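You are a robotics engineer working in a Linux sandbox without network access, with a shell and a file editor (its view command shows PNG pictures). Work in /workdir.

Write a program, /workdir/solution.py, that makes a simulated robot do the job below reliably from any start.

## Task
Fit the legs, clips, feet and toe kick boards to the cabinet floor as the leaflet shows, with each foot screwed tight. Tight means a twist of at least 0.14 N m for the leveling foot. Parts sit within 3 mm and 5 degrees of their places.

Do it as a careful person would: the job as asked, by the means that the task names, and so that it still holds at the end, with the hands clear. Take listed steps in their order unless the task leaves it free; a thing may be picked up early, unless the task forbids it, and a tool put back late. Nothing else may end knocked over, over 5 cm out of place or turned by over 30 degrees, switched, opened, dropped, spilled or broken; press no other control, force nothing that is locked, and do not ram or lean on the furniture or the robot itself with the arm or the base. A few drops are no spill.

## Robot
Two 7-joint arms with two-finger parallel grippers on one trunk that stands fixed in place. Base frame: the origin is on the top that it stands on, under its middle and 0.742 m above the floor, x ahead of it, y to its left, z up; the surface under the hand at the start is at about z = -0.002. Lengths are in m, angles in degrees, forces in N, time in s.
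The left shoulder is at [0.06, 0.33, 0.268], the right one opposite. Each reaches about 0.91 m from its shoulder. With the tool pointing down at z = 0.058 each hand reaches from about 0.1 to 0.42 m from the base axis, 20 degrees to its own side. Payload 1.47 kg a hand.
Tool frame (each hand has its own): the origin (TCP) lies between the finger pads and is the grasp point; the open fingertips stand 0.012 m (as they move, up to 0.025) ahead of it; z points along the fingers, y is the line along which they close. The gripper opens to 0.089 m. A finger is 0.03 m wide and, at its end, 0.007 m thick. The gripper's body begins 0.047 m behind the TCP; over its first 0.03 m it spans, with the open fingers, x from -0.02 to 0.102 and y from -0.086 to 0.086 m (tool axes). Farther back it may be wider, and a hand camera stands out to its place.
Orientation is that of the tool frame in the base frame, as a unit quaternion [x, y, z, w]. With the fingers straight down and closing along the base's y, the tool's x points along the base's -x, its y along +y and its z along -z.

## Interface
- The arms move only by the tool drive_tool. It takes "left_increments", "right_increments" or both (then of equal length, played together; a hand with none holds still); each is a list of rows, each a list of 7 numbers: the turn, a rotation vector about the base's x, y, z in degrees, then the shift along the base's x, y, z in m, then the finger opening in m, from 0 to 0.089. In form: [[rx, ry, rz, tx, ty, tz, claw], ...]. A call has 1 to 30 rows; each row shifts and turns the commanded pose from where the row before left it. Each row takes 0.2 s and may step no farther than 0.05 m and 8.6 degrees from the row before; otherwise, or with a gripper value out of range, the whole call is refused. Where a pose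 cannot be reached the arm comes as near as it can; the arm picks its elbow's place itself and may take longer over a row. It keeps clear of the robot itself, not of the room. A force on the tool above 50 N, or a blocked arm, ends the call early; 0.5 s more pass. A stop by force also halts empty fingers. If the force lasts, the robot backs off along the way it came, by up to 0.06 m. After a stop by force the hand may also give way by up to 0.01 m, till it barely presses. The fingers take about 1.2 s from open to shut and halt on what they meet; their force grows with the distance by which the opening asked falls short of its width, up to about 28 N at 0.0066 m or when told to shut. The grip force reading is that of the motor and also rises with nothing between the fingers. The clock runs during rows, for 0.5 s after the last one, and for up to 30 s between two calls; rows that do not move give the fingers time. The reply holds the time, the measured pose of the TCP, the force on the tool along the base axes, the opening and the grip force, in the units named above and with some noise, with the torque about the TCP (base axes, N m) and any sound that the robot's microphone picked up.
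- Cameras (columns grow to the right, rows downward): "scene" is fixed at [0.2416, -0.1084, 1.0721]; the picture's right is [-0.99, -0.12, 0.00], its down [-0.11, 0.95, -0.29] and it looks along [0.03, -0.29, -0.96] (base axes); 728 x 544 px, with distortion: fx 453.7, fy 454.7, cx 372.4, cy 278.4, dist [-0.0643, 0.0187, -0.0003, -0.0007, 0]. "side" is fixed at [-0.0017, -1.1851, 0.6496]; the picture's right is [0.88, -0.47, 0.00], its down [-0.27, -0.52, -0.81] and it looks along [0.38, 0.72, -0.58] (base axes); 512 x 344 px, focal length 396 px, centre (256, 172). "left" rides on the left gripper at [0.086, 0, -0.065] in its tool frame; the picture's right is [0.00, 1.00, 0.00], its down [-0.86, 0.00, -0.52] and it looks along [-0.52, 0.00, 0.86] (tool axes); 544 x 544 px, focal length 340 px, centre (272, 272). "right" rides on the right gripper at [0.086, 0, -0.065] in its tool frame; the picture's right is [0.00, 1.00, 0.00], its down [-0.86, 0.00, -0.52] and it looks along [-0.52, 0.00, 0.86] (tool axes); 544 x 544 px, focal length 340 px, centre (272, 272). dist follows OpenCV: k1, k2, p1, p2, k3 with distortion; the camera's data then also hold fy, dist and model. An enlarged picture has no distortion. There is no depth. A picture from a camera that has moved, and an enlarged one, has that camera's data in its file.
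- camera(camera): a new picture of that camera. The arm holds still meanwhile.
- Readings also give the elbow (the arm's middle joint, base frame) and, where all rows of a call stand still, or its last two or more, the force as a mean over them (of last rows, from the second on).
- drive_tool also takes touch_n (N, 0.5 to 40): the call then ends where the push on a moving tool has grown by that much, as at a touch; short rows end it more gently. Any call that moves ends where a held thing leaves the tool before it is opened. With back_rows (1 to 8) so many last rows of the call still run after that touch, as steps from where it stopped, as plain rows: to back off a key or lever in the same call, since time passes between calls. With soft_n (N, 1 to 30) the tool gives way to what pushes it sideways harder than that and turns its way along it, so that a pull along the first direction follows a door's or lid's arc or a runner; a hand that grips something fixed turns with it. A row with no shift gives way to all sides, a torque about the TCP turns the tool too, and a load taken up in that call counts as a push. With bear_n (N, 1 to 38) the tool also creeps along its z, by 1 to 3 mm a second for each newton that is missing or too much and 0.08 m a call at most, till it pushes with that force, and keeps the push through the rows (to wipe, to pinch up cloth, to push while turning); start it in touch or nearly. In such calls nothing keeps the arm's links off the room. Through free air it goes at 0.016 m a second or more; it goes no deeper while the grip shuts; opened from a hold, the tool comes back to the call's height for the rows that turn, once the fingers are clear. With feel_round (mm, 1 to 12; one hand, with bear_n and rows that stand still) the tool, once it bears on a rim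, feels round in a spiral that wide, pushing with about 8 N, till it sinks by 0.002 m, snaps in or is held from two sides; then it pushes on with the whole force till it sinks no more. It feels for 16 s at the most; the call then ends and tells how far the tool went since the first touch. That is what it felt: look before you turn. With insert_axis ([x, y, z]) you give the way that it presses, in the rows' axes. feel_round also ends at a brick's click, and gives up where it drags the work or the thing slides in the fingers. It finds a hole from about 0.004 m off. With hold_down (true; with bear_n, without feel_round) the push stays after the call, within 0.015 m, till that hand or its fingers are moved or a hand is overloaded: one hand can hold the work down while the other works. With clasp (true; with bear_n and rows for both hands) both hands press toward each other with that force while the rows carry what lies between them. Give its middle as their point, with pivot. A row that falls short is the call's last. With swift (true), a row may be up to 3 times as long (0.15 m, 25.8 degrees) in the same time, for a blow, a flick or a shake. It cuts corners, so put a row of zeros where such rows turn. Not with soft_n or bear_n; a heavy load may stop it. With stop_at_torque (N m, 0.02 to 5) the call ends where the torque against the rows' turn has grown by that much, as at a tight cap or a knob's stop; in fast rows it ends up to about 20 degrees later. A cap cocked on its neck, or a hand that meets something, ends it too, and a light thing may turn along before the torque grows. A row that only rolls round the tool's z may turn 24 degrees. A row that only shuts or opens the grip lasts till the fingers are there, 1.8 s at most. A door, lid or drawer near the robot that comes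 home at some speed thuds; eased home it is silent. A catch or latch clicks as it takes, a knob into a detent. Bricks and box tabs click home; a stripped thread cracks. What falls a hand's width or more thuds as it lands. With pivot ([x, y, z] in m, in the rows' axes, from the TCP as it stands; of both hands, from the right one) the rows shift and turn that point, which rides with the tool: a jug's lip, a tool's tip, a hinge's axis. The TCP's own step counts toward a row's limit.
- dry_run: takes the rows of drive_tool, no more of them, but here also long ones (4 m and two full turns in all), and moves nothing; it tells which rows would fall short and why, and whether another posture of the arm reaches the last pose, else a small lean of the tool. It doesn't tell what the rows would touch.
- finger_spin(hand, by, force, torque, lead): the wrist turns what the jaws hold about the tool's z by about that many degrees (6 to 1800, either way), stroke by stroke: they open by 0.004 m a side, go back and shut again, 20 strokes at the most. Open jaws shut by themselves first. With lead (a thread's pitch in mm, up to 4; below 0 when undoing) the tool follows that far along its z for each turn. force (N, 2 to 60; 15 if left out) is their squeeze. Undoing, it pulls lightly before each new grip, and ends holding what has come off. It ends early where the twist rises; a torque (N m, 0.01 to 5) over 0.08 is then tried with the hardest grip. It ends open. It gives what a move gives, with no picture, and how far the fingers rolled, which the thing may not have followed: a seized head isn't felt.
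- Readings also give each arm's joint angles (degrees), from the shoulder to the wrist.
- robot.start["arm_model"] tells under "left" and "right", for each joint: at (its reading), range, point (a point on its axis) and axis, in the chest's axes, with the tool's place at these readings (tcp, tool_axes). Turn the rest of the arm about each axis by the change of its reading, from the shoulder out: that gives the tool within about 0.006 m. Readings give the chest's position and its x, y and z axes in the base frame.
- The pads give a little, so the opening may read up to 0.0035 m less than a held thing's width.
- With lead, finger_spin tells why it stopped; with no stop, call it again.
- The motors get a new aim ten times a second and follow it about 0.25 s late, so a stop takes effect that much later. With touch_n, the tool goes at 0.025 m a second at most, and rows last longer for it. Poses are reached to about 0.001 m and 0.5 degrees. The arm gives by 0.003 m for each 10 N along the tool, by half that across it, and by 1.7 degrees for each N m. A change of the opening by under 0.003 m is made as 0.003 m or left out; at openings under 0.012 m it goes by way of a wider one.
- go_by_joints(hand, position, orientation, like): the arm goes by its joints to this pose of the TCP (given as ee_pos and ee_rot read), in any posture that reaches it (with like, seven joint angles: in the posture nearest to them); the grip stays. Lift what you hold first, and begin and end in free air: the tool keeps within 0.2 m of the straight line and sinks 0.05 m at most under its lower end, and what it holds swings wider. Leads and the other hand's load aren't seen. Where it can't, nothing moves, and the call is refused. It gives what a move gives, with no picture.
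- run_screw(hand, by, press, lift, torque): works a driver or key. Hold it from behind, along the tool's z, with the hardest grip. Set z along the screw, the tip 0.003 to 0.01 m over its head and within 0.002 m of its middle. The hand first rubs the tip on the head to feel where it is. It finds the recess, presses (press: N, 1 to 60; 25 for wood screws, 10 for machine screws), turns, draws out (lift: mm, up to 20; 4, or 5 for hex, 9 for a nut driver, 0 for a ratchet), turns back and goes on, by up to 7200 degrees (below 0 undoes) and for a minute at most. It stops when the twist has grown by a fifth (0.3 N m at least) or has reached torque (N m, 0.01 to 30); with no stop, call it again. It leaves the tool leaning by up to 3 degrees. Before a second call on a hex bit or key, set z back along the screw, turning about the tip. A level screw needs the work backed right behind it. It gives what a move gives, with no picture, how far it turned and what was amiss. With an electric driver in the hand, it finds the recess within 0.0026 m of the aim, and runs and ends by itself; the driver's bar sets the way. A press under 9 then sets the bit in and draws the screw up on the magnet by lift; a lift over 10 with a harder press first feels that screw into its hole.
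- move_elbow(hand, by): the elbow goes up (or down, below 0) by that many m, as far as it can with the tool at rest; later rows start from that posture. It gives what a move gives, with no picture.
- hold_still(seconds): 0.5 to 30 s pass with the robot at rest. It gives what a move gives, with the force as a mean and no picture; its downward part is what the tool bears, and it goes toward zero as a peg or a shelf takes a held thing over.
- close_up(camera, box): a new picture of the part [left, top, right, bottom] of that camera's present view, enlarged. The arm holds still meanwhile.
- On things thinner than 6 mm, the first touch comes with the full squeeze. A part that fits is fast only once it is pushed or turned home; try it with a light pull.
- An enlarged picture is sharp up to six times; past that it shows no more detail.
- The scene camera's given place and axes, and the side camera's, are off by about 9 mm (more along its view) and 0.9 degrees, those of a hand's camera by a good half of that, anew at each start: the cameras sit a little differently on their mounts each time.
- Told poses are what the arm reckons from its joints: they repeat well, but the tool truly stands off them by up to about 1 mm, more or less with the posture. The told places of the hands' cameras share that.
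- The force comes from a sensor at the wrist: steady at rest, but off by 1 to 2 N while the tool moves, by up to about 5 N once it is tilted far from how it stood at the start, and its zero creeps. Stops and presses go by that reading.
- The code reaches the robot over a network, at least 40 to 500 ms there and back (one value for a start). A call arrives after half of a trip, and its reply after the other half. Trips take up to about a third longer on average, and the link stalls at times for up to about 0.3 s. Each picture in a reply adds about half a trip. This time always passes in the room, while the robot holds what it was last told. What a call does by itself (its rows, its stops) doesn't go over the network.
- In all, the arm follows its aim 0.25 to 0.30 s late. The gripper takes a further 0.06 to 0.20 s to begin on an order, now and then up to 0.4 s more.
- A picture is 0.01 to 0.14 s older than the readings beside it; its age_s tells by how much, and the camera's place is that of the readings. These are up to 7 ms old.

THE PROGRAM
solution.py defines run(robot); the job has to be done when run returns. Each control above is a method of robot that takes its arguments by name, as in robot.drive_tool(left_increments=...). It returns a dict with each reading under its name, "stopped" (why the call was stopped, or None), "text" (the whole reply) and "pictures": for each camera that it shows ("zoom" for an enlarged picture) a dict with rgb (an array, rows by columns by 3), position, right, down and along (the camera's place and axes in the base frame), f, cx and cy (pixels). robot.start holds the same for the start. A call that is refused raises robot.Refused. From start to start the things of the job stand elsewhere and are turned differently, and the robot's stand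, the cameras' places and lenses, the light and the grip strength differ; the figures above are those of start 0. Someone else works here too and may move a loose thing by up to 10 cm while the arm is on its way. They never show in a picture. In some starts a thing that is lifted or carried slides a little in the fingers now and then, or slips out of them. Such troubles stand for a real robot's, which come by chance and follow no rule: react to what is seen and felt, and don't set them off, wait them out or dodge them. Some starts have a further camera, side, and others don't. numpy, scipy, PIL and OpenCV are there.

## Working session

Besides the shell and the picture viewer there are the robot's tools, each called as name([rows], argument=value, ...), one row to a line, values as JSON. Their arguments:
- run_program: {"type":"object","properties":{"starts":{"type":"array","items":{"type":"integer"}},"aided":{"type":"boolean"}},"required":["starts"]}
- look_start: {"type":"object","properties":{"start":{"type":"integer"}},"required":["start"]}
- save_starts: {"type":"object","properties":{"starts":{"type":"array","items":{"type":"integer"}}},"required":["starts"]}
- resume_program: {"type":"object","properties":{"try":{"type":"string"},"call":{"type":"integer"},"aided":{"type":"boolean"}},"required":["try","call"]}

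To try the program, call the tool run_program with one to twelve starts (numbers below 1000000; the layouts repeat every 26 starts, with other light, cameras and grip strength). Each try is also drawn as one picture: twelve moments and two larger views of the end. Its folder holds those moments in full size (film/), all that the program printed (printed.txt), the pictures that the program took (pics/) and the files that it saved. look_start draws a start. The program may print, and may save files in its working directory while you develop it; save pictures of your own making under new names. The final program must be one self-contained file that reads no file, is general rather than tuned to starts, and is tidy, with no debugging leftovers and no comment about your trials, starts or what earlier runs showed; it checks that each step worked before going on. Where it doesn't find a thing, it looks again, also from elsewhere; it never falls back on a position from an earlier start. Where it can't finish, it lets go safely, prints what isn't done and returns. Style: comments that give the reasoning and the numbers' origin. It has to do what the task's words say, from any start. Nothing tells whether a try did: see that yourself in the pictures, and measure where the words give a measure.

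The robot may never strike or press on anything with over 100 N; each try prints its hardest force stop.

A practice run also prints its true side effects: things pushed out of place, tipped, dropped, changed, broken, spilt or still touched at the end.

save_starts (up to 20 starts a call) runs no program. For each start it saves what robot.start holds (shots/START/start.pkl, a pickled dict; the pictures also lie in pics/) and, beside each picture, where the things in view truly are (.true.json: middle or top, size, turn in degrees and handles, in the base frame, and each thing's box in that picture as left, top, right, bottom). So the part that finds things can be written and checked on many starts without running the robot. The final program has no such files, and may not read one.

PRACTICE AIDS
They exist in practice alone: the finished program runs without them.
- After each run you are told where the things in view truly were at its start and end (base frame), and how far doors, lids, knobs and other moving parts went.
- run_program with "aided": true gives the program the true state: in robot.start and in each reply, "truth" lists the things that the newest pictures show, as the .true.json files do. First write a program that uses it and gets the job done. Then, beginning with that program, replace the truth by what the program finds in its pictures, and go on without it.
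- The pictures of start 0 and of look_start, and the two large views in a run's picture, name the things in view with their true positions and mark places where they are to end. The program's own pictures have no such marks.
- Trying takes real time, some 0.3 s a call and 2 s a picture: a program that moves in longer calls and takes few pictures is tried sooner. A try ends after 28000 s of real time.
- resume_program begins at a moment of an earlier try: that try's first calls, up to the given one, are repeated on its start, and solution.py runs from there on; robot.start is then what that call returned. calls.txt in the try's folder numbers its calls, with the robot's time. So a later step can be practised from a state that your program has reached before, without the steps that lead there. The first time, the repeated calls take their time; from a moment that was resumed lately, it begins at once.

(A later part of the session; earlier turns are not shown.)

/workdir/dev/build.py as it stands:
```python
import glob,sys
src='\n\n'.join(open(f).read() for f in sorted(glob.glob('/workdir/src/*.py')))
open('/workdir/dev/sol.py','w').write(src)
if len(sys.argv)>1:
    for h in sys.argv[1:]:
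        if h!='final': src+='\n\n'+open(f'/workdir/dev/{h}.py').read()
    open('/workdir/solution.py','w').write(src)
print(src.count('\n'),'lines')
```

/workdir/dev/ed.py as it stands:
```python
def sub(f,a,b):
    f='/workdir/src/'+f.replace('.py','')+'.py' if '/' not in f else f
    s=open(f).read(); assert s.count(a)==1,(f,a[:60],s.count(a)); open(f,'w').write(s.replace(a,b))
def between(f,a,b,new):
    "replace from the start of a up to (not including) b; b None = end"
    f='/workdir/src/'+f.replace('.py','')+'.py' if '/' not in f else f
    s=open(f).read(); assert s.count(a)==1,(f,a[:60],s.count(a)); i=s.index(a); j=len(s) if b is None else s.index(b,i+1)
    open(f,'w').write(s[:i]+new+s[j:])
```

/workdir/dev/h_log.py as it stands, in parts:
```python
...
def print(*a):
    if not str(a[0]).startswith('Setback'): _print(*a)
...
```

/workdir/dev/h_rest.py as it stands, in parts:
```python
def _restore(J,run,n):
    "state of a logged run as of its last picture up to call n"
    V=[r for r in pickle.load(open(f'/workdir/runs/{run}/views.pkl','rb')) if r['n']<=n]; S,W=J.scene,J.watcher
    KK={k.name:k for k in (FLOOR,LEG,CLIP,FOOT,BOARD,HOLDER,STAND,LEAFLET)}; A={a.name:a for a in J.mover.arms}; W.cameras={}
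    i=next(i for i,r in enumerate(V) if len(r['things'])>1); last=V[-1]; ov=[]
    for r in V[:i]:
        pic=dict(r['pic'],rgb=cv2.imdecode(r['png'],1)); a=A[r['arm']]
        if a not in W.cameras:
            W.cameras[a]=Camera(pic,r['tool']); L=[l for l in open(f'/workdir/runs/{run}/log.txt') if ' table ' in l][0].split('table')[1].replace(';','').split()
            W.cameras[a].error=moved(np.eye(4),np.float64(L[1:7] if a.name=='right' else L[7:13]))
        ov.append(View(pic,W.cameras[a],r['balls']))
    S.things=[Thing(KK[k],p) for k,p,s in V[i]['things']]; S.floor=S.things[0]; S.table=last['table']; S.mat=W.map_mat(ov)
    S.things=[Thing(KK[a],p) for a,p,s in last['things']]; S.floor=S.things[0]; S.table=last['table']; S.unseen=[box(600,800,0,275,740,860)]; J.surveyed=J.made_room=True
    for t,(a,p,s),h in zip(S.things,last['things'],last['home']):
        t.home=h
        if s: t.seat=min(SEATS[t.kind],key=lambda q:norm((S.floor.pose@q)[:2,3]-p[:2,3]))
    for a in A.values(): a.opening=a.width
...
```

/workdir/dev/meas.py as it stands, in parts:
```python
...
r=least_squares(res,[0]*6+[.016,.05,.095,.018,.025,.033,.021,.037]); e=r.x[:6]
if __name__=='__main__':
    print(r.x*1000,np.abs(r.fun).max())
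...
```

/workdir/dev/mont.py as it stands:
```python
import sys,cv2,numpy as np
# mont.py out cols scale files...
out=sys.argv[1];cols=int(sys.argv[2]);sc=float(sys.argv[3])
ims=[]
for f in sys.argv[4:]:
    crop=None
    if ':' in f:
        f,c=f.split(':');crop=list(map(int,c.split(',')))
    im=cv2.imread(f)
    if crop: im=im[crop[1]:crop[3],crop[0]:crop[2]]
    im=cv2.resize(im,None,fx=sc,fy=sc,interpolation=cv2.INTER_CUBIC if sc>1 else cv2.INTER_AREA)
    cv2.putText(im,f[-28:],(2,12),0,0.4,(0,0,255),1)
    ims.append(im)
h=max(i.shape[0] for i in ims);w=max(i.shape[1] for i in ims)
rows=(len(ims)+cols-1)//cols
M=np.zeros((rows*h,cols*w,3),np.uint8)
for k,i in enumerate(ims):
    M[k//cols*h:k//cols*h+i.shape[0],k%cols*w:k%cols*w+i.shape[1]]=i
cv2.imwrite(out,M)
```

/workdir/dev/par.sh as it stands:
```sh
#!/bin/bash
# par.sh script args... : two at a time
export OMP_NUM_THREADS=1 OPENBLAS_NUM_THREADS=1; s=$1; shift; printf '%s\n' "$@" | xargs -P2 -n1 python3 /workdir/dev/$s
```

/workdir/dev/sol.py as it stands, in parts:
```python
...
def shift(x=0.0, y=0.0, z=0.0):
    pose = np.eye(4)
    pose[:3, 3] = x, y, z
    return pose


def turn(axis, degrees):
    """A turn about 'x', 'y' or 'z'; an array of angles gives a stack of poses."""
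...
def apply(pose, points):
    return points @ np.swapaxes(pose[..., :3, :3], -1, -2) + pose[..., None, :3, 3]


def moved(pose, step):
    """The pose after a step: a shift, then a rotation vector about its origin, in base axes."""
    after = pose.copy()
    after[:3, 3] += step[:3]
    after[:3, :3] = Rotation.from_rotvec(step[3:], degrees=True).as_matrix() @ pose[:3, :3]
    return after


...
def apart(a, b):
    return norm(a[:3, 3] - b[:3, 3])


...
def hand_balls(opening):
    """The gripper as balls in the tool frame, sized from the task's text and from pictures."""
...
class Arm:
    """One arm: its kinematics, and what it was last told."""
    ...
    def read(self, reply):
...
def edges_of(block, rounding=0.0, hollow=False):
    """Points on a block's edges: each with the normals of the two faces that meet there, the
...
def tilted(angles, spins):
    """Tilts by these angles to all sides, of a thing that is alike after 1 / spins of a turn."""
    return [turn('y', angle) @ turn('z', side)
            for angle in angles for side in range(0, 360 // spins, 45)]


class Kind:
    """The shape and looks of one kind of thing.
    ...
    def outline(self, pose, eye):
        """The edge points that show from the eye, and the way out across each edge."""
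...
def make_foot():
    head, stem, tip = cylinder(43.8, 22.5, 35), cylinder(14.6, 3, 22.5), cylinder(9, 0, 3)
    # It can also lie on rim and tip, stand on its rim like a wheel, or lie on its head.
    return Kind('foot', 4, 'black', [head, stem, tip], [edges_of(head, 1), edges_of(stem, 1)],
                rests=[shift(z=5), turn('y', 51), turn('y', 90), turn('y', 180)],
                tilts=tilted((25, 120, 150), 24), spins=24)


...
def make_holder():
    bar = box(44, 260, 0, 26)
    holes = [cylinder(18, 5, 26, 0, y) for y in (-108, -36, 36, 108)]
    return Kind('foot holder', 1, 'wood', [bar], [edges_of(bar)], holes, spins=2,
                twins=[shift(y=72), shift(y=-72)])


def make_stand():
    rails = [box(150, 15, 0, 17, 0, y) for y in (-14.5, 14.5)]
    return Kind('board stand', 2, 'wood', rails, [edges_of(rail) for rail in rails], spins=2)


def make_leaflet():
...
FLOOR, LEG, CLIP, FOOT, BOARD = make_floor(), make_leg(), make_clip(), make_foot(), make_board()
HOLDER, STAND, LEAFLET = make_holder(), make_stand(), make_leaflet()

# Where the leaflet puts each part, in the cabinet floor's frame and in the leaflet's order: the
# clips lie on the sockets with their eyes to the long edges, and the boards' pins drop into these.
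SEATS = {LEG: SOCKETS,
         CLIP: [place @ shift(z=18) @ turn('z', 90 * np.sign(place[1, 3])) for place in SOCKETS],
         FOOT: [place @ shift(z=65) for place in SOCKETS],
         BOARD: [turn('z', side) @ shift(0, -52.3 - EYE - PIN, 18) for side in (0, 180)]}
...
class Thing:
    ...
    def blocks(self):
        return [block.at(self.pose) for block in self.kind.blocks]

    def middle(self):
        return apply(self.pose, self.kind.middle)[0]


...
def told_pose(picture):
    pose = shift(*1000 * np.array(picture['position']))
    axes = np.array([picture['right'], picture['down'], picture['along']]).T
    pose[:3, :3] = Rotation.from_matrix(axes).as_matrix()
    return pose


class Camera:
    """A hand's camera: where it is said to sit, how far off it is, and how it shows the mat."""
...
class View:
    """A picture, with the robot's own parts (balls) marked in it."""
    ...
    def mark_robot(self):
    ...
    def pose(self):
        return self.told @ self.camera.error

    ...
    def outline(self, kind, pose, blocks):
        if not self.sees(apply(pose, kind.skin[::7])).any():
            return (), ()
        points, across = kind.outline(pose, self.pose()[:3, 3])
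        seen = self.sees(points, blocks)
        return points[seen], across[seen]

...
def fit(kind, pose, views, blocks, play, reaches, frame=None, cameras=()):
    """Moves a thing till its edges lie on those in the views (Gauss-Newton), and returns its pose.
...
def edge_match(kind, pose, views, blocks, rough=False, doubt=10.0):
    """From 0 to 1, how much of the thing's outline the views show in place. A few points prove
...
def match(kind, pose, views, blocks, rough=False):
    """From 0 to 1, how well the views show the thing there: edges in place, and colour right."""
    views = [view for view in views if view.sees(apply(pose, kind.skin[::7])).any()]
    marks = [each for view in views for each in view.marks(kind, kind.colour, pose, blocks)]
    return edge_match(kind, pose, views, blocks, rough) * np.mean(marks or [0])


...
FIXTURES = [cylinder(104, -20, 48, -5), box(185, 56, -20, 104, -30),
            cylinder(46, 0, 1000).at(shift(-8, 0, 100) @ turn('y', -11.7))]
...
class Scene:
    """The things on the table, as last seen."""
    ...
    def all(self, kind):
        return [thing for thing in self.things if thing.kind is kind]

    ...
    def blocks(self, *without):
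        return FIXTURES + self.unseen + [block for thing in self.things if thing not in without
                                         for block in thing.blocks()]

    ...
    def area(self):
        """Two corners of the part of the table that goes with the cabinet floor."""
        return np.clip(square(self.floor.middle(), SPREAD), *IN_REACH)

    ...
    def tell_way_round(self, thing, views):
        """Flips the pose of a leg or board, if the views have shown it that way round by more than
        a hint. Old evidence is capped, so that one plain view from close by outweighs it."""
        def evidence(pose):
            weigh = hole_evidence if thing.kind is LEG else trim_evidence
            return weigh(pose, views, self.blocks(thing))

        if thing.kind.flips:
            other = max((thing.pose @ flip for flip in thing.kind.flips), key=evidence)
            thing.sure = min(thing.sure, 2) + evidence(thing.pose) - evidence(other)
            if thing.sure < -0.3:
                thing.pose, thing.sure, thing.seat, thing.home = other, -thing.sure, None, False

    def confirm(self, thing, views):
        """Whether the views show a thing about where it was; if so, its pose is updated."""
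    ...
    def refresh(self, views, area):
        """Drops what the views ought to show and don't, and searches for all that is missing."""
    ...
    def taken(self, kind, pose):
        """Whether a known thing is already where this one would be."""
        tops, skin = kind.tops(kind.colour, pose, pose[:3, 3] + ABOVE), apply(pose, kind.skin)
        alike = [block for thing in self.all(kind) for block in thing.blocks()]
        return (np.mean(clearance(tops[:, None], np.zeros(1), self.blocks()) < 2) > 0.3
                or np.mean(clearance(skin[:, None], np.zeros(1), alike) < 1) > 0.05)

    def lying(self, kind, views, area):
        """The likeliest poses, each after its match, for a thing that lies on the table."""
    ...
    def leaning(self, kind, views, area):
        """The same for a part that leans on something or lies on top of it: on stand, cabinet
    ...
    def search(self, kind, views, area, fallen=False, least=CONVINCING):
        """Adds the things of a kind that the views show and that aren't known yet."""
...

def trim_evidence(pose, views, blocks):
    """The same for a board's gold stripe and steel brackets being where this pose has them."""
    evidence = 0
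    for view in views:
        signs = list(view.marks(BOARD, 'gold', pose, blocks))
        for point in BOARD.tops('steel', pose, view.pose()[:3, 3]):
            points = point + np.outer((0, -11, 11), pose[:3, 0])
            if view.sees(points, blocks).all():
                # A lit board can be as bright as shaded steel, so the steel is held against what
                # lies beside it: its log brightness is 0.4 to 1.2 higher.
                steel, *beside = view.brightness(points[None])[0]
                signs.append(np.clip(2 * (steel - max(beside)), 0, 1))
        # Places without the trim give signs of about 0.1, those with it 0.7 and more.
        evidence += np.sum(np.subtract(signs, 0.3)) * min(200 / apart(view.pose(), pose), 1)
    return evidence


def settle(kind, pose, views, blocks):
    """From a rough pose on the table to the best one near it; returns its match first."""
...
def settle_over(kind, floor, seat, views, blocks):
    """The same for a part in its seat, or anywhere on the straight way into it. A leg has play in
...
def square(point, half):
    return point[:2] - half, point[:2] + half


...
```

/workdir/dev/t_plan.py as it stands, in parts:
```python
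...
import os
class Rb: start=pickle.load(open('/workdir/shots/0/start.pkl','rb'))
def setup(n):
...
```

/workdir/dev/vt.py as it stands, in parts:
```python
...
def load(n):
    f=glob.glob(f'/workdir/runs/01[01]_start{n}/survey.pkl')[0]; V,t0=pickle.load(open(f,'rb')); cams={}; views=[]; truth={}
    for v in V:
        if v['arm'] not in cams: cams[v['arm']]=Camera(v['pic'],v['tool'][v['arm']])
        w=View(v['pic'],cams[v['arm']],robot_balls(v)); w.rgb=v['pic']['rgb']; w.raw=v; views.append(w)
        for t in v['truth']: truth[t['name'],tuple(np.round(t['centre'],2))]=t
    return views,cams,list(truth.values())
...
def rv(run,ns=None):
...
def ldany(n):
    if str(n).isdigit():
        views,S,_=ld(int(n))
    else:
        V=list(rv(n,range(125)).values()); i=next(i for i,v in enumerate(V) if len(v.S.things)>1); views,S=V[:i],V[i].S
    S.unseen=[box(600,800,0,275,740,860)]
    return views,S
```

```bash
cd /workdir && grep -h -o "foot\[[^]]*t1[2-8][0-9][^]]*\]" -H runs/0[345]*/log.txt | awk -F: '{print $1}' | sort | uniq -c; cat dev/show.py; cat dev/h_drop.py
```

```text
import sys; sys.path.insert(0,'/workdir/dev')
from vt import *
import os
# show.py run:n1,n2 run:a-b ...  (env O=1 overlay, PX, C)
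ims=[]
for a in sys.argv[1:]:
    run,ns=a.split(':'); ns=range(int(ns.split('-')[0]),int(ns.split('-')[1])+1) if '-' in ns else list(map(int,ns.split(',')))
    for n,v in rv(run.replace('_','_start'),ns).items():
        if n in ns:
            v.camera.error=v.rec['error']; im=draw(v,v.S.things if os.environ.get('O') else []); cv2.putText(im,f'{run}:{n}',(10,50),0,1.6,(0,255,255),4); ims.append(im)
if os.path.exists('/workdir/v/a.jpg'): os.remove('/workdir/v/a.jpg')
sheet(ims,min(len(ims),int(os.environ.get('C',3))),int(os.environ.get('PX',450)))
# ---- dev hook: forced drops
_DR=dict(rng=None,n=0,due=False)
_pk=Fitter.pick
def _pick(s,arm,thing,grip):
    if _DR['rng'] is None: _DR['rng']=np.random.default_rng(int(s.mover.robot.start['pictures']['right']['rgb'].sum())+_SEED)
    last=thing.kind is BOARD and not _DR.get('b') and (len(s.scene.loose(BOARD))==1 or _DR['rng'].random()<.5)
    _DR['due']=(last and _BOARD) or (thing.kind is not BOARD and _DR['n']<_MAXD and _DR['rng'].random()<_PD[thing.kind.name])
    if last: _DR['b']=1
    _pk(s,arm,thing,grip)
Fitter.pick=_pick
_sw=Mover.swing_through
def _swing(s,arm,stops):
    if arm.held and _DR['due']:
        r=_DR['rng']; _DR['due']=False; _DR['n']+=1; Q=[arm.joints]+stops; u=np.clip(r.uniform(.2,1.15),.01,.99)*len(stops); i=int(u); q=Q[i]+(u-i)*(Q[i+1]-Q[i])
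        _sw(s,arm,stops[:i]+[q]); _log('!! SETBACK FORCED DROP',arm.held.kind.name,_p(arm.held.pose))
        d=unit(arm.frames(Q[i+1])[0,6,:3,3]-arm.tool[:3,3])*r.uniform(0,12); w=r.normal(0,1.5,3)
        s.robot.drive_tool(**{arm.name+'_increments':[[*w,*d/1000,min(arm.width+25,89)/1000]]*3})
        s.fingers(arm,0)
    return _sw(s,arm,stops)
Mover.swing_through=_swing
_SEED,_BOARD,_MAXD,_PD=0,False,4,dict(leg=.2,clip=.25,foot=.55)
```

```bash
cd /workdir && cat > dev/t_stem.py <<'E'
import sys,json,re; sys.path.insert(0,'/workdir/dev')
from vt import *
ST=Kind('stem',4,'black',FOOT.blocks,[edges_of(FOOT.blocks[1],1)]); FL=shift(z=57.5)@turn('y',180)
def ev(pose,v,bl):
    n=len(v.outline(ST,pose,bl)[0]); return edge_match(ST,pose,[v],bl,doubt=2) if n>=8 else np.nan
def plain(run):
    "views from a run's pics, right camera calibrated on the floor"
    d=f'/workdir/runs/{run}/pics/'; st=pickle.load(open('/workdir/shots/0/start.pkl','rb')); A=Arm('right',-1); A.read(st); cam=Camera(st['pictures']['right'],A.tool); V={}
    for f in sorted(glob.glob(d+'*_right.png'))[1:]:
        pic=json.load(open(f[:-3]+'json')); pic['rgb']=cv2.imread(f)[...,::-1]; T=told_pose(pic)@inv(cam.mount); b=np.vstack([hand_balls(w) for w in (44,60,89)])
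        v=V[int(f[-13:-10])]=View(pic,cam,np.c_[apply(T,b[:,:3]),b[:,3]]); v.rgb=pic['rgb']
    return V,cam
if __name__=='__main__':
    run=sys.argv[1].replace('_','_start'); R=[]; Vs=rv(run); ns=sorted(Vs)
    for n,n2 in zip(ns,ns[1:]):
        v=Vs[n]; v.camera.error=v.rec['error']
        for t in v.S.all(FOOT):
            bl=v.S.blocks(t)
            if t is not v.held and match(FOOT,t.pose,[v],bl,True)>.15:
                sc,p=settle(FOOT,t.pose,[v],bl)
                if sc>.2: R.append((n,p[2,2],apart(v.pose(),p),ev(p,v,bl),ev(p@FL,v,bl)))
    pickle.dump(np.array(R),open(f'/tmp/stem_{sys.argv[1]}.pkl','wb'))
E
bash dev/par.sh t_stem.py 053_32{3,4,5,6,7,8,9} 053_33{0,1,2} 036_1{05,10,11,13,15,21,54} 049_298 2>&1 | tail -5; cat > /tmp/t3.py <<'E'
import pickle,glob,numpy as np
np.set_printoptions(precision=2,suppress=True)
R=np.vstack([r for f in glob.glob('/tmp/stem_*.pkl') if len(r:=pickle.load(open(f,'rb')))])
for nm,lo,hi in (('up',.95,1.1),('51',.4,.8),('rim',-.2,.2),('head',-1.1,-.9)):
    for d0,d1 in ((0,170),(170,300),(300,450),(450,2000)):
        r=R[(R[:,1]>lo)&(R[:,1]<hi)&(R[:,2]>d0)&(R[:,2]<d1)]
        f=lambda x:(int(np.isfinite(x).sum()),np.nanpercentile(x,[5,25,50,75,95,100]) if np.isfinite(x).any() else '')
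        if len(r): print(nm,d0,len(r),'true',*f(r[:,3]),'flipped',*f(r[:,4]))
E
python3 /tmp/t3.py
```

```text
up 0 119 true 3 [0.32 0.34 0.36 0.4  0.42 0.43] flipped 103 [0.01 0.02 0.05 0.08 0.18 0.27]
up 170 502 true 15 [0.37 0.42 0.46 0.59 0.62 0.62] flipped 387 [0.   0.01 0.03 0.04 0.14 0.29]
up 300 574 true 45 [0.35 0.5  0.55 0.62 0.67 0.68] flipped 467 [0.01 0.04 0.08 0.12 0.24 0.38]
up 450 419 true 235 [0.4  0.57 0.64 0.69 0.75 0.81] flipped 313 [0.01 0.04 0.11 0.18 0.34 0.47]
51 0 5 true 2 [0.02 0.09 0.19 0.28 0.36 0.38] flipped 4 [0.01 0.05 0.09 0.13 0.15 0.16]
51 170 42 true 16 [0.19 0.32 0.42 0.63 0.67 0.69] flipped 37 [0.01 0.02 0.03 0.09 0.15 0.16]
51 300 68 true 4 [0.   0.   0.   0.11 0.39 0.45] flipped 50 [0.01 0.02 0.04 0.09 0.12 0.23]
51 450 46 true 5 [0.22 0.38 0.38 0.41 0.45 0.46] flipped 38 [0.01 0.02 0.03 0.1  0.35 0.46]
rim 0 2 true 2 [0.31 0.36 0.43 0.5  0.55 0.57] flipped 0 
rim 170 9 true 9 [0.28 0.29 0.33 0.42 0.5  0.53] flipped 6 [0.03 0.04 0.05 0.08 0.15 0.17]
rim 300 25 true 25 [0.3  0.36 0.44 0.49 0.62 0.63] flipped 2 [0.05 0.07 0.08 0.1  0.11 0.12]
rim 450 7 true 6 [0.31 0.4  0.58 0.63 0.65 0.66] flipped 2 [0.08 0.09 0.09 0.1  0.11 0.11]
head 0 1 true 1 [0.39 0.39 0.39 0.39 0.39 0.39] flipped 1 [0.05 0.05 0.05 0.05 0.05 0.05]
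head 170 1 true 1 [0.4 0.4 0.4 0.4 0.4 0.4] flipped 0 
```

```bash
cd /workdir && cat > /tmp/t4.py <<'E'
import sys; sys.path.insert(0,'/workdir/dev')
from t_stem import *
V,cam=plain('055_start344'); S=Scene(); S.unseen=[]; S.table=-3.5
fl=fit(FLOOR,shift(373,-313,-3.5)@turn('z',-85),[v for n,v in V.items() if n<100],FIXTURES,(20,20,.003,.003,.003,5),(16,12,8,5,3,2,1,1),cameras=[cam])
W=[V[n] for n in (345,348,352,355)]
sc,fl=settle(FLOOR,fl,W,FIXTURES); print(sc,fl[:3,3]); S.floor=Thing(FLOOR,fl); S.things=[S.floor]
for k in LEG,CLIP:
    for s in SEATS[k]: t=Thing(k,fl@s); t.seat=s; t.home=True; S.things.append(t)
pickle.dump(fl,open('/tmp/fl344.pkl','wb'))
if __name__=='__main__':
    ar=square(S.floor.middle(),140)
    F=sorted(list(S.lying(FOOT,W,ar))+S.leaning(FOOT,W,ar),key=first,reverse=True)
    for sc,p in F[:8]: print('%.2f'%sc,p[:3,3],p[2,2].round(2),'lowest %.1f'%(apply(p,FOOT.skin)[:,2].min()-S.table),S.taken(FOOT,p))
    p=F[0][1]; bl=S.blocks()
    for n in (345,348,352,355,360,362): print(n,int(apart(V[n].pose(),p)),'%.2f %.2f'%(ev(p,V[n],bl),ev(p@FL,V[n],bl)))
    seat=min(SEATS[FOOT],key=lambda s:norm((fl@s)[:2,3]-[434,-397]))
    for ns in ([377],[381],[385,388,392,396],[400],[400,402]):
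        sc,p=settle_over(FOOT,fl,seat,[V[n] for n in ns],bl); print(ns,'%.2f'%sc,'h %.1f'%(p[2,3]-(fl@seat)[2,3]),[('%.2f %.2f'%(ev(p,V[n],bl),ev(p@FL,V[n],bl))) for n in ns])
E
python3 /tmp/t4.py
```

```text
0.6170157469841778 [ 373.2  -312.09   -3.5 ]
0.51 [ 400.2  -331.9    -6.77] 1.0 lowest -3.3 False
0.51 [ 400.16 -331.91   -6.81] 1.0 lowest -3.3 False
0.51 [ 400.17 -331.91   -6.81] 1.0 lowest -3.4 False
0.51 [ 401.49 -331.47   -6.67] 1.0 lowest -3.4 False
0.48 [ 400.22 -332.17   50.77] -1.0 lowest 19.0 False
0.44 [ 401.25 -330.94   50.65] -1.0 lowest 18.2 False
0.37 [ 377.73 -342.      0.29] 0.63 lowest 0.0 False
0.37 [ 424.01 -322.52    0.29] 0.63 lowest -0.0 False
345 395 nan 0.21
348 444 nan 0.47
352 472 nan 0.47
355 428 nan 0.50
360 284 nan 0.44
362 170 nan 0.42
[377] 0.31 h 4.1 ['nan 0.32']
[381] 0.23 h -0.1 ['nan 0.15']
[385, 388, 392, 396] 0.59 h -0.7 ['nan 0.33', 'nan 0.44', 'nan 0.43', 'nan 0.48']
[400] 0.22 h -0.0 ['nan 0.18']
[400, 402] 0.28 h -2.5 ['nan 0.13', 'nan 0.26']
```

```bash
cd /workdir && cat > /tmp/e.py <<'E'
from ed import *
sub('30_parts','''                tilts=tilted((25, 120, 150), 24), spins=24)''','''                tilts=tilted((25, 120, 150), 24), spins=24, flips=[shift(z=57.5) @ turn('y', 180)])''')
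sub('30_parts','''HOLDER, STAND, LEAFLET = make_holder(), make_stand(), make_leaflet()
''','''HOLDER, STAND, LEAFLET = make_holder(), make_stand(), make_leaflet()
STEM = Kind('stem', 4, 'black', FOOT.blocks, [edges_of(FOOT.blocks[1], 1)])  # That of a foot.
''')
sub('45_scene','''        """Flips the pose of a leg or board, if the views have shown it that way round by more than
        a hint. Old evidence is capped, so that one plain view from close by outweighs it."""''','''        """Flips a part's pose, if the views have shown it that way round by more than a hint.
        Old evidence is capped, so that plain views from close by outweigh it."""''')
sub('45_scene','''            weigh = hole_evidence if thing.kind is LEG else trim_evidence
''','''            weigh = {LEG: hole_evidence, FOOT: stem_evidence, BOARD: trim_evidence}[thing.kind]
''')
sub('45_scene','''def trim_evidence(''','''def stem_evidence(pose, views, blocks):
    """The same for a foot's stem; from above, a foot that lies on its head looks much like one that
    stands. The stem's edges match by 0.3 to 0.7 where it is, and by about 0.1 where it isn't."""
    return sum(3 * (edge_match(STEM, pose, [view], blocks, doubt=2) - 0.25)
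               for view in views if len(view.outline(STEM, pose, blocks)[0]) >= 8)


def trim_evidence(''')
E
PYTHONPATH=dev python3 /tmp/e.py && python3 dev/build.py && cat > /tmp/t5.py <<'E'
import sys; sys.path.insert(0,'/tmp'); sys.path.insert(0,'/workdir/dev')
from t4 import *
for ns in (345,348,352,355),(385,388,392,396):
    S.things=[t for t in S.things if t.kind in (FLOOR,LEG,CLIP)]
    S.refresh([V[n] for n in ns],square(S.floor.middle(),200))
    for t in S.all(FOOT):
        print(ns,t.pose[:3,3],t.pose[2,2].round(2),'sure %.1f'%t.sure,t.seat is not None,'lowest %.1f'%(apply(t.pose,FOOT.skin)[:,2].min()-S.table))
        for q in ([360],[360,362]) if ns[0]==345 else ([400],[400,402]): print('   ',S.confirm(t,[V[n] for n in q]),t.pose[:3,3],t.pose[2,2].round(2),'sure %.1f'%t.sure)
E
python3 /tmp/t5.py; python3 - <<'E'
import glob,re,numpy as np
R=[]
for f in glob.glob('/workdir/runs/04[4-7]_*/log.txt')+glob.glob('/workdir/runs/05[23]_*/log.txt'):
    for l in open(f):
        m=re.search(r'd(\d+)\(\S+ \S+ \S+ (\S+)\) +to(2[0-9][.\d]*) .* F \S+ \S+ (\S+) T',l)
        if m: R.append((int(m[1]),float(m[3]),float(m[4]),'passed' in l,'STOP' in l))
R=np.array(R); C=R[R[:,0]>20]; print(len(R),len(C),'limit stops',R[R[:,3]>0]); print(np.percentile(C[:,2],[1,5,25,50,75,95,99]),C[:,4].mean()); C=R[R[:,0]<=20]; print(np.percentile(C[:,2],[1,5,25,50,75,95,99]),C[:,4].mean())
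E
```

```text
2330 lines
0.6170157469841778 [ 373.2  -312.09   -3.5 ]
(345, 348, 352, 355) [ 399.83 -331.84   50.73] -1.0 sure 2.1 False lowest 19.0
    True [ 400.67 -332.56   50.73] -1.0 sure 2.7
    True [ 400.8  -332.66   50.73] -1.0 sure 3.3
(385, 388, 392, 396) [ 430.94 -392.4   139.26] -1.0 sure 2.3 False lowest 106.9
    True [ 431.59 -392.8   139.26] -1.0 sure 2.2
    True [ 431.67 -393.11  139.26] -1.0 sure 2.6
541 194 limit stops [[26.  25.3 -0.7  1.   1. ]]
[-5.321 -0.8   -0.075  0.75   1.3    2.2   22.5  ] 0.9742268041237113
[-2.554 -2.    -0.2    0.7    1.4   22.44  23.408] 0.7838616714697406
```

```bash
cd /workdir && ls runs/055_start352/pics | grep png | tr '\n' ' ' | sed 's/_right.png/r/g; s/_left.png/l/g' | cut -c330-
```

```text
1r 296r 298r 305r 315r 317r 323r 325r 334r 338r 341r 348r 350r 355r 359r 361r 401r 404r 406r 412r 415r 420r 423r 425r 468r 471r 473r 480r 482r 488r 496l 498l 561l 568r 570r 574r 577r 580r 584r 592l 594l 602l 611l 615l 619l 622l 630r 632r 638r 641r 644r 647r 651r 653r 658r 661r 664r 667r 676l 678l 685l 696l 698l 707l 709l 714l 722r 724r 763r 771l 774l 781l 783l 790l 799r 801r 807r 809r 816r 819r 822r 825r 828r 
```

```bash
cd /workdir; P=runs/055_start352/pics; python3 dev/mont.py v/a.jpg 5 0.5 $(for n in 584 592 594 602 611 615 619 622 630 632 638 651 653 658 676; do ls $P/${n}_*.png; done)
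```

```text
(no output)
```

View /workdir/v/a.jpg

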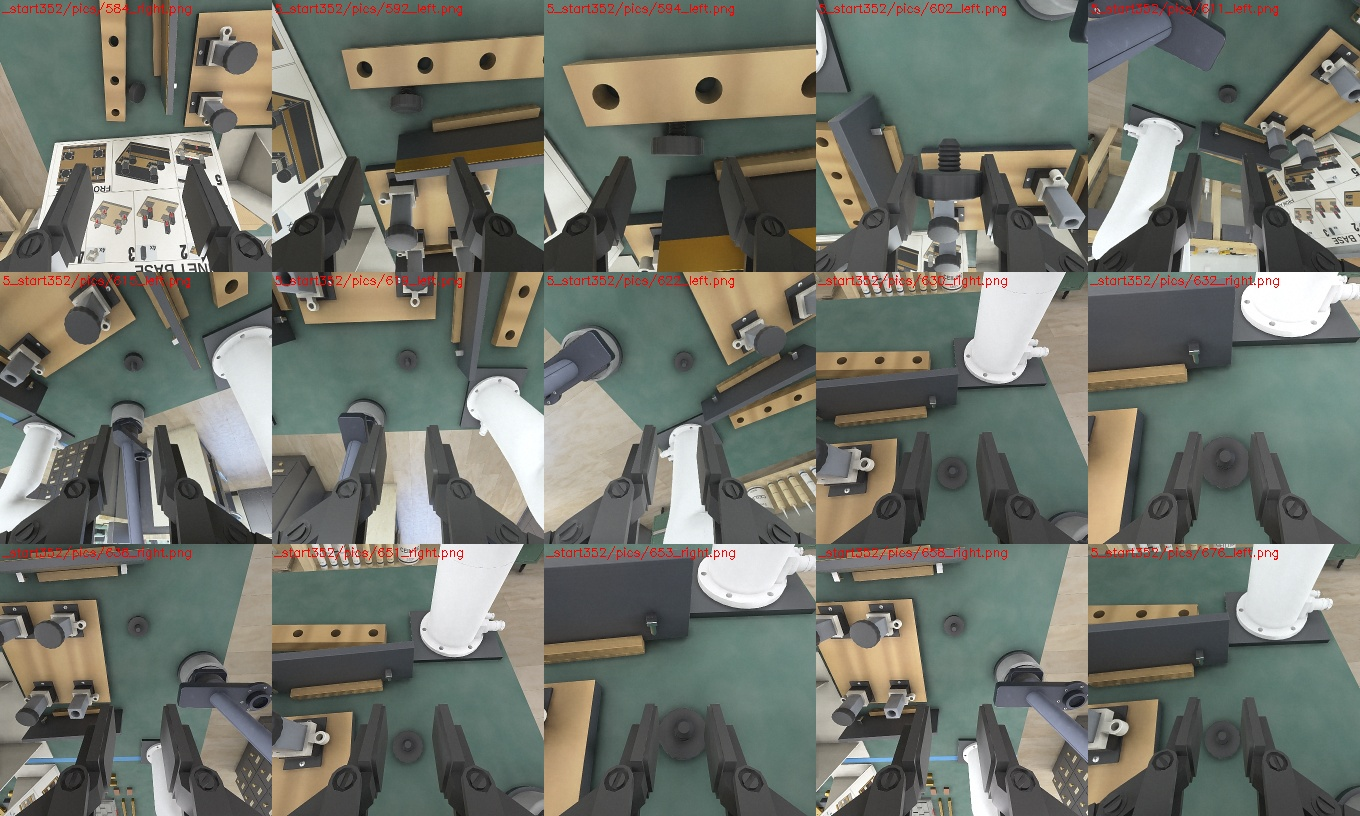

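```bash
cd /workdir && sed -n 60,80p dev/vt.py; cat > dev/t_tmp.py <<'E'
import sys; sys.path.insert(0,'/workdir/dev')
from vt import *
run=sys.argv[1].replace('_','_start'); views,S=ldany(run); old=S.all(FOOT); S.things=[t for t in S.things if t.kind is not FOOT]; t0=time.time()
S.search(FOOT,views,S.area()); o=run[:3]+run[9:]+' %d/%d %.0fs'%(len(S.all(FOOT)),len(old),time.time()-t0)
for t in S.all(FOOT):
    q=min(old,key=lambda q:apart(q.pose,t.pose)); o+=' | d%.1f z%.2f/%.2f s%.1f'%(apart(q.pose,t.pose),t.pose[2,2],q.pose[2,2],t.sure)
print(o)
E
bash dev/par.sh t_tmp.py 053_32{3,4,5,6,7,8,9} 053_33{0,1,2} 052_3{08,13,14,15,16,18,19,20,21,22} 2>&1 | tail -22
```

```text
def ldany(n):
    if str(n).isdigit():
        views,S,_=ld(int(n))
    else:
        V=list(rv(n,range(125)).values()); i=next(i for i,v in enumerate(V) if len(v.S.things)>1); views,S=V[:i],V[i].S
    S.unseen=[box(600,800,0,275,740,860)]
    return views,S
053323 4/4 11s | d5.0 z1.00/1.00 s5.8 | d5.0 z1.00/1.00 s6.9 | d0.7 z1.00/1.00 s5.2 | d0.5 z0.63/0.63 s2.7
053324 4/4 12s | d0.1 z1.00/1.00 s7.9 | d0.0 z1.00/1.00 s5.2 | d0.1 z1.00/1.00 s4.5 | d0.1 z1.00/1.00 s4.8
053325 4/4 11s | d0.1 z1.00/1.00 s6.9 | d0.0 z0.63/0.63 s6.8 | d0.2 z0.00/0.00 s4.8 | d0.1 z1.00/1.00 s4.0
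053326 4/4 10s | d0.1 z1.00/1.00 s8.3 | d0.2 z1.00/1.00 s5.7 | d0.1 z1.00/1.00 s6.7 | d1.2 z0.63/0.63 s4.4
053327 4/4 9s | d0.0 z1.00/1.00 s7.9 | d0.2 z1.00/1.00 s7.7 | d0.1 z1.00/1.00 s5.6 | d0.0 z1.00/1.00 s6.1
053328 4/4 10s | d0.2 z1.00/1.00 s3.5 | d0.5 z1.00/1.00 s5.4 | d0.3 z1.00/1.00 s4.7 | d0.2 z1.00/1.00 s6.6
053329 4/4 11s | d0.4 z1.00/1.00 s9.8 | d0.2 z1.00/1.00 s4.1 | d0.0 z0.63/0.63 s5.0 | d0.3 z1.00/1.00 s6.8
053330 4/4 13s | d0.4 z1.00/1.00 s7.6 | d0.1 z1.00/1.00 s7.6 | d0.3 z1.00/1.00 s4.7 | d0.8 z0.63/0.63 s5.4
053331 4/4 10s | d0.2 z1.00/1.00 s5.3 | d0.2 z1.00/1.00 s5.6 | d0.0 z1.00/1.00 s2.7 | d0.2 z1.00/1.00 s3.3
053332 4/4 13s | d5.0 z1.00/1.00 s6.2 | d2.3 z1.00/1.00 s5.2 | d1.7 z1.00/1.00 s4.9 | d1.3 z-0.00/0.00 s2.4
052308 4/4 12s | d9.7 z1.00/1.00 s4.4 | d5.4 z1.00/1.00 s6.9 | d8.9 z1.00/1.00 s5.1 | d5.2 z1.00/1.00 s8.3
052313 4/4 12s | d0.0 z1.00/1.00 s11.3 | d0.0 z1.00/1.00 s6.5 | d0.0 z1.00/1.00 s7.4 | d0.2 z0.63/0.63 s2.2
052314 4/4 13s | d0.9 z1.00/1.00 s9.1 | d5.0 z1.00/1.00 s6.7 | d4.7 z1.00/1.00 s4.2 | d4.7 z0.01/0.00 s3.8
052315 4/4 10s | d0.1 z1.00/1.00 s6.0 | d0.1 z1.00/1.00 s4.4 | d0.2 z1.00/1.00 s3.3 | d0.2 z1.00/1.00 s5.5
052316 4/4 9s | d0.0 z1.00/1.00 s3.4 | d0.0 z1.00/1.00 s8.2 | d0.0 z1.00/1.00 s5.6 | d0.0 z0.63/0.63 s5.0
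052318 4/4 9s | d0.0 z1.00/1.00 s4.4 | d0.1 z1.00/1.00 s3.8 | d0.0 z1.00/1.00 s2.5 | d0.0 z1.00/1.00 s3.2
052319 4/4 10s | d0.6 z1.00/1.00 s3.1 | d0.2 z1.00/1.00 s4.4 | d0.4 z1.00/1.00 s5.0 | d0.2 z0.63/0.63 s5.1
052320 4/4 12s | d0.0 z1.00/1.00 s3.3 | d0.2 z1.00/1.00 s6.5 | d0.0 z1.00/1.00 s5.7 | d0.4 z1.00/1.00 s6.8
052322 4/4 9s | d0.0 z1.00/1.00 s7.9 | d0.0 z1.00/1.00 s5.8 | d0.3 z1.00/1.00 s2.8 | d0.0 z1.00/1.00 s6.1
052321 3/4 18s | d5.2 z1.00/1.00 s5.7 | d1.1 z1.00/1.00 s5.1 | d5.1 z1.00/1.00 s5.8
```

```bash
cd /workdir && cat > dev/t_tmp.py <<'E'
import sys; sys.path.insert(0,'/workdir/dev')
from vt import *
run=sys.argv[1].replace('_','_start'); views,S=ldany(run); old=S.all(FOOT)
L=[l for l in open(f'/workdir/runs/{run}/log.txt') if ' table ' in l][0].split('table')[1].replace(';','').split()
for v in views: v.camera.error=moved(np.eye(4),np.float64(L[1:7] if v.rec['arm']=='right' else L[7:13]))
for v in views: v.mark_robot()
for mode in 'new','old':
    if mode=='old': FOOT.flips=(); FOOT.twins=[]
    S.things=[t for t in S.things if t.kind is not FOOT]; t0=time.time()
    S.search(FOOT,views,S.area()); o=mode+run[:3]+run[9:]+' %d/%d %.0fs'%(len(S.all(FOOT)),len(old),time.time()-t0)
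    for t in S.all(FOOT):
        q=min(old,key=lambda q:apart(q.pose,t.pose)); o+=' | d%.1f z%.2f s%.1f'%(apart(q.pose,t.pose),t.pose[2,2]-q.pose[2,2],t.sure)
    print(o)
E
bash dev/par.sh t_tmp.py 053_323 053_332 052_308 052_314 052_321 2>&1 | tail -22
```

```text
new053323 4/4 10s | d0.0 z-0.00 s7.2 | d0.0 z0.00 s4.3 | d0.0 z-0.00 s7.2 | d0.0 z0.00 s3.0
old053323 4/4 7s | d0.0 z-0.00 s0.0 | d0.0 z0.00 s0.0 | d0.0 z-0.00 s0.0 | d0.0 z0.00 s0.0
new053332 4/4 12s | d0.0 z0.00 s7.7 | d0.0 z0.00 s4.3 | d0.0 z0.00 s5.7 | d0.1 z-0.00 s4.0
old053332 4/4 8s | d0.0 z0.00 s0.0 | d0.0 z0.00 s0.0 | d0.0 z0.00 s0.0 | d0.1 z-0.00 s0.0
new052308 4/4 10s | d0.0 z-0.00 s8.6 | d0.0 z-0.00 s4.2 | d0.0 z-0.00 s5.0 | d0.0 z-0.00 s9.2
old052308 4/4 7s | d0.0 z-0.00 s0.0 | d0.0 z-0.00 s0.0 | d0.0 z-0.00 s0.0 | d0.0 z-0.00 s0.0
new052314 4/4 11s | d0.0 z0.00 s10.0 | d0.0 z-0.00 s3.7 | d0.0 z-0.00 s8.6 | d0.1 z0.00 s4.9
old052314 4/4 7s | d0.0 z0.00 s0.0 | d0.0 z-0.00 s0.0 | d0.0 z-0.00 s0.0 | d0.0 z0.00 s0.0
new052321 4/4 11s | d0.0 z-0.00 s8.2 | d0.0 z0.00 s4.6 | d0.0 z-0.00 s5.2 | d0.0 z0.00 s9.4
old052321 4/4 7s | d0.0 z-0.00 s0.0 | d0.0 z0.00 s0.0 | d0.0 z-0.00 s0.0 | d0.0 z0.00 s0.0
```

```bash
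cd /workdir && sed -i 's/^_SEED,_BOARD,_MAXD,_PD=.*/_SEED,_BOARD,_MAXD,_PD=0,False,3,dict(leg=.05,clip=.08,foot=.6)/' dev/h_drop.py && python3 dev/build.py h_log h_drop
```

```text
2434 lines
```

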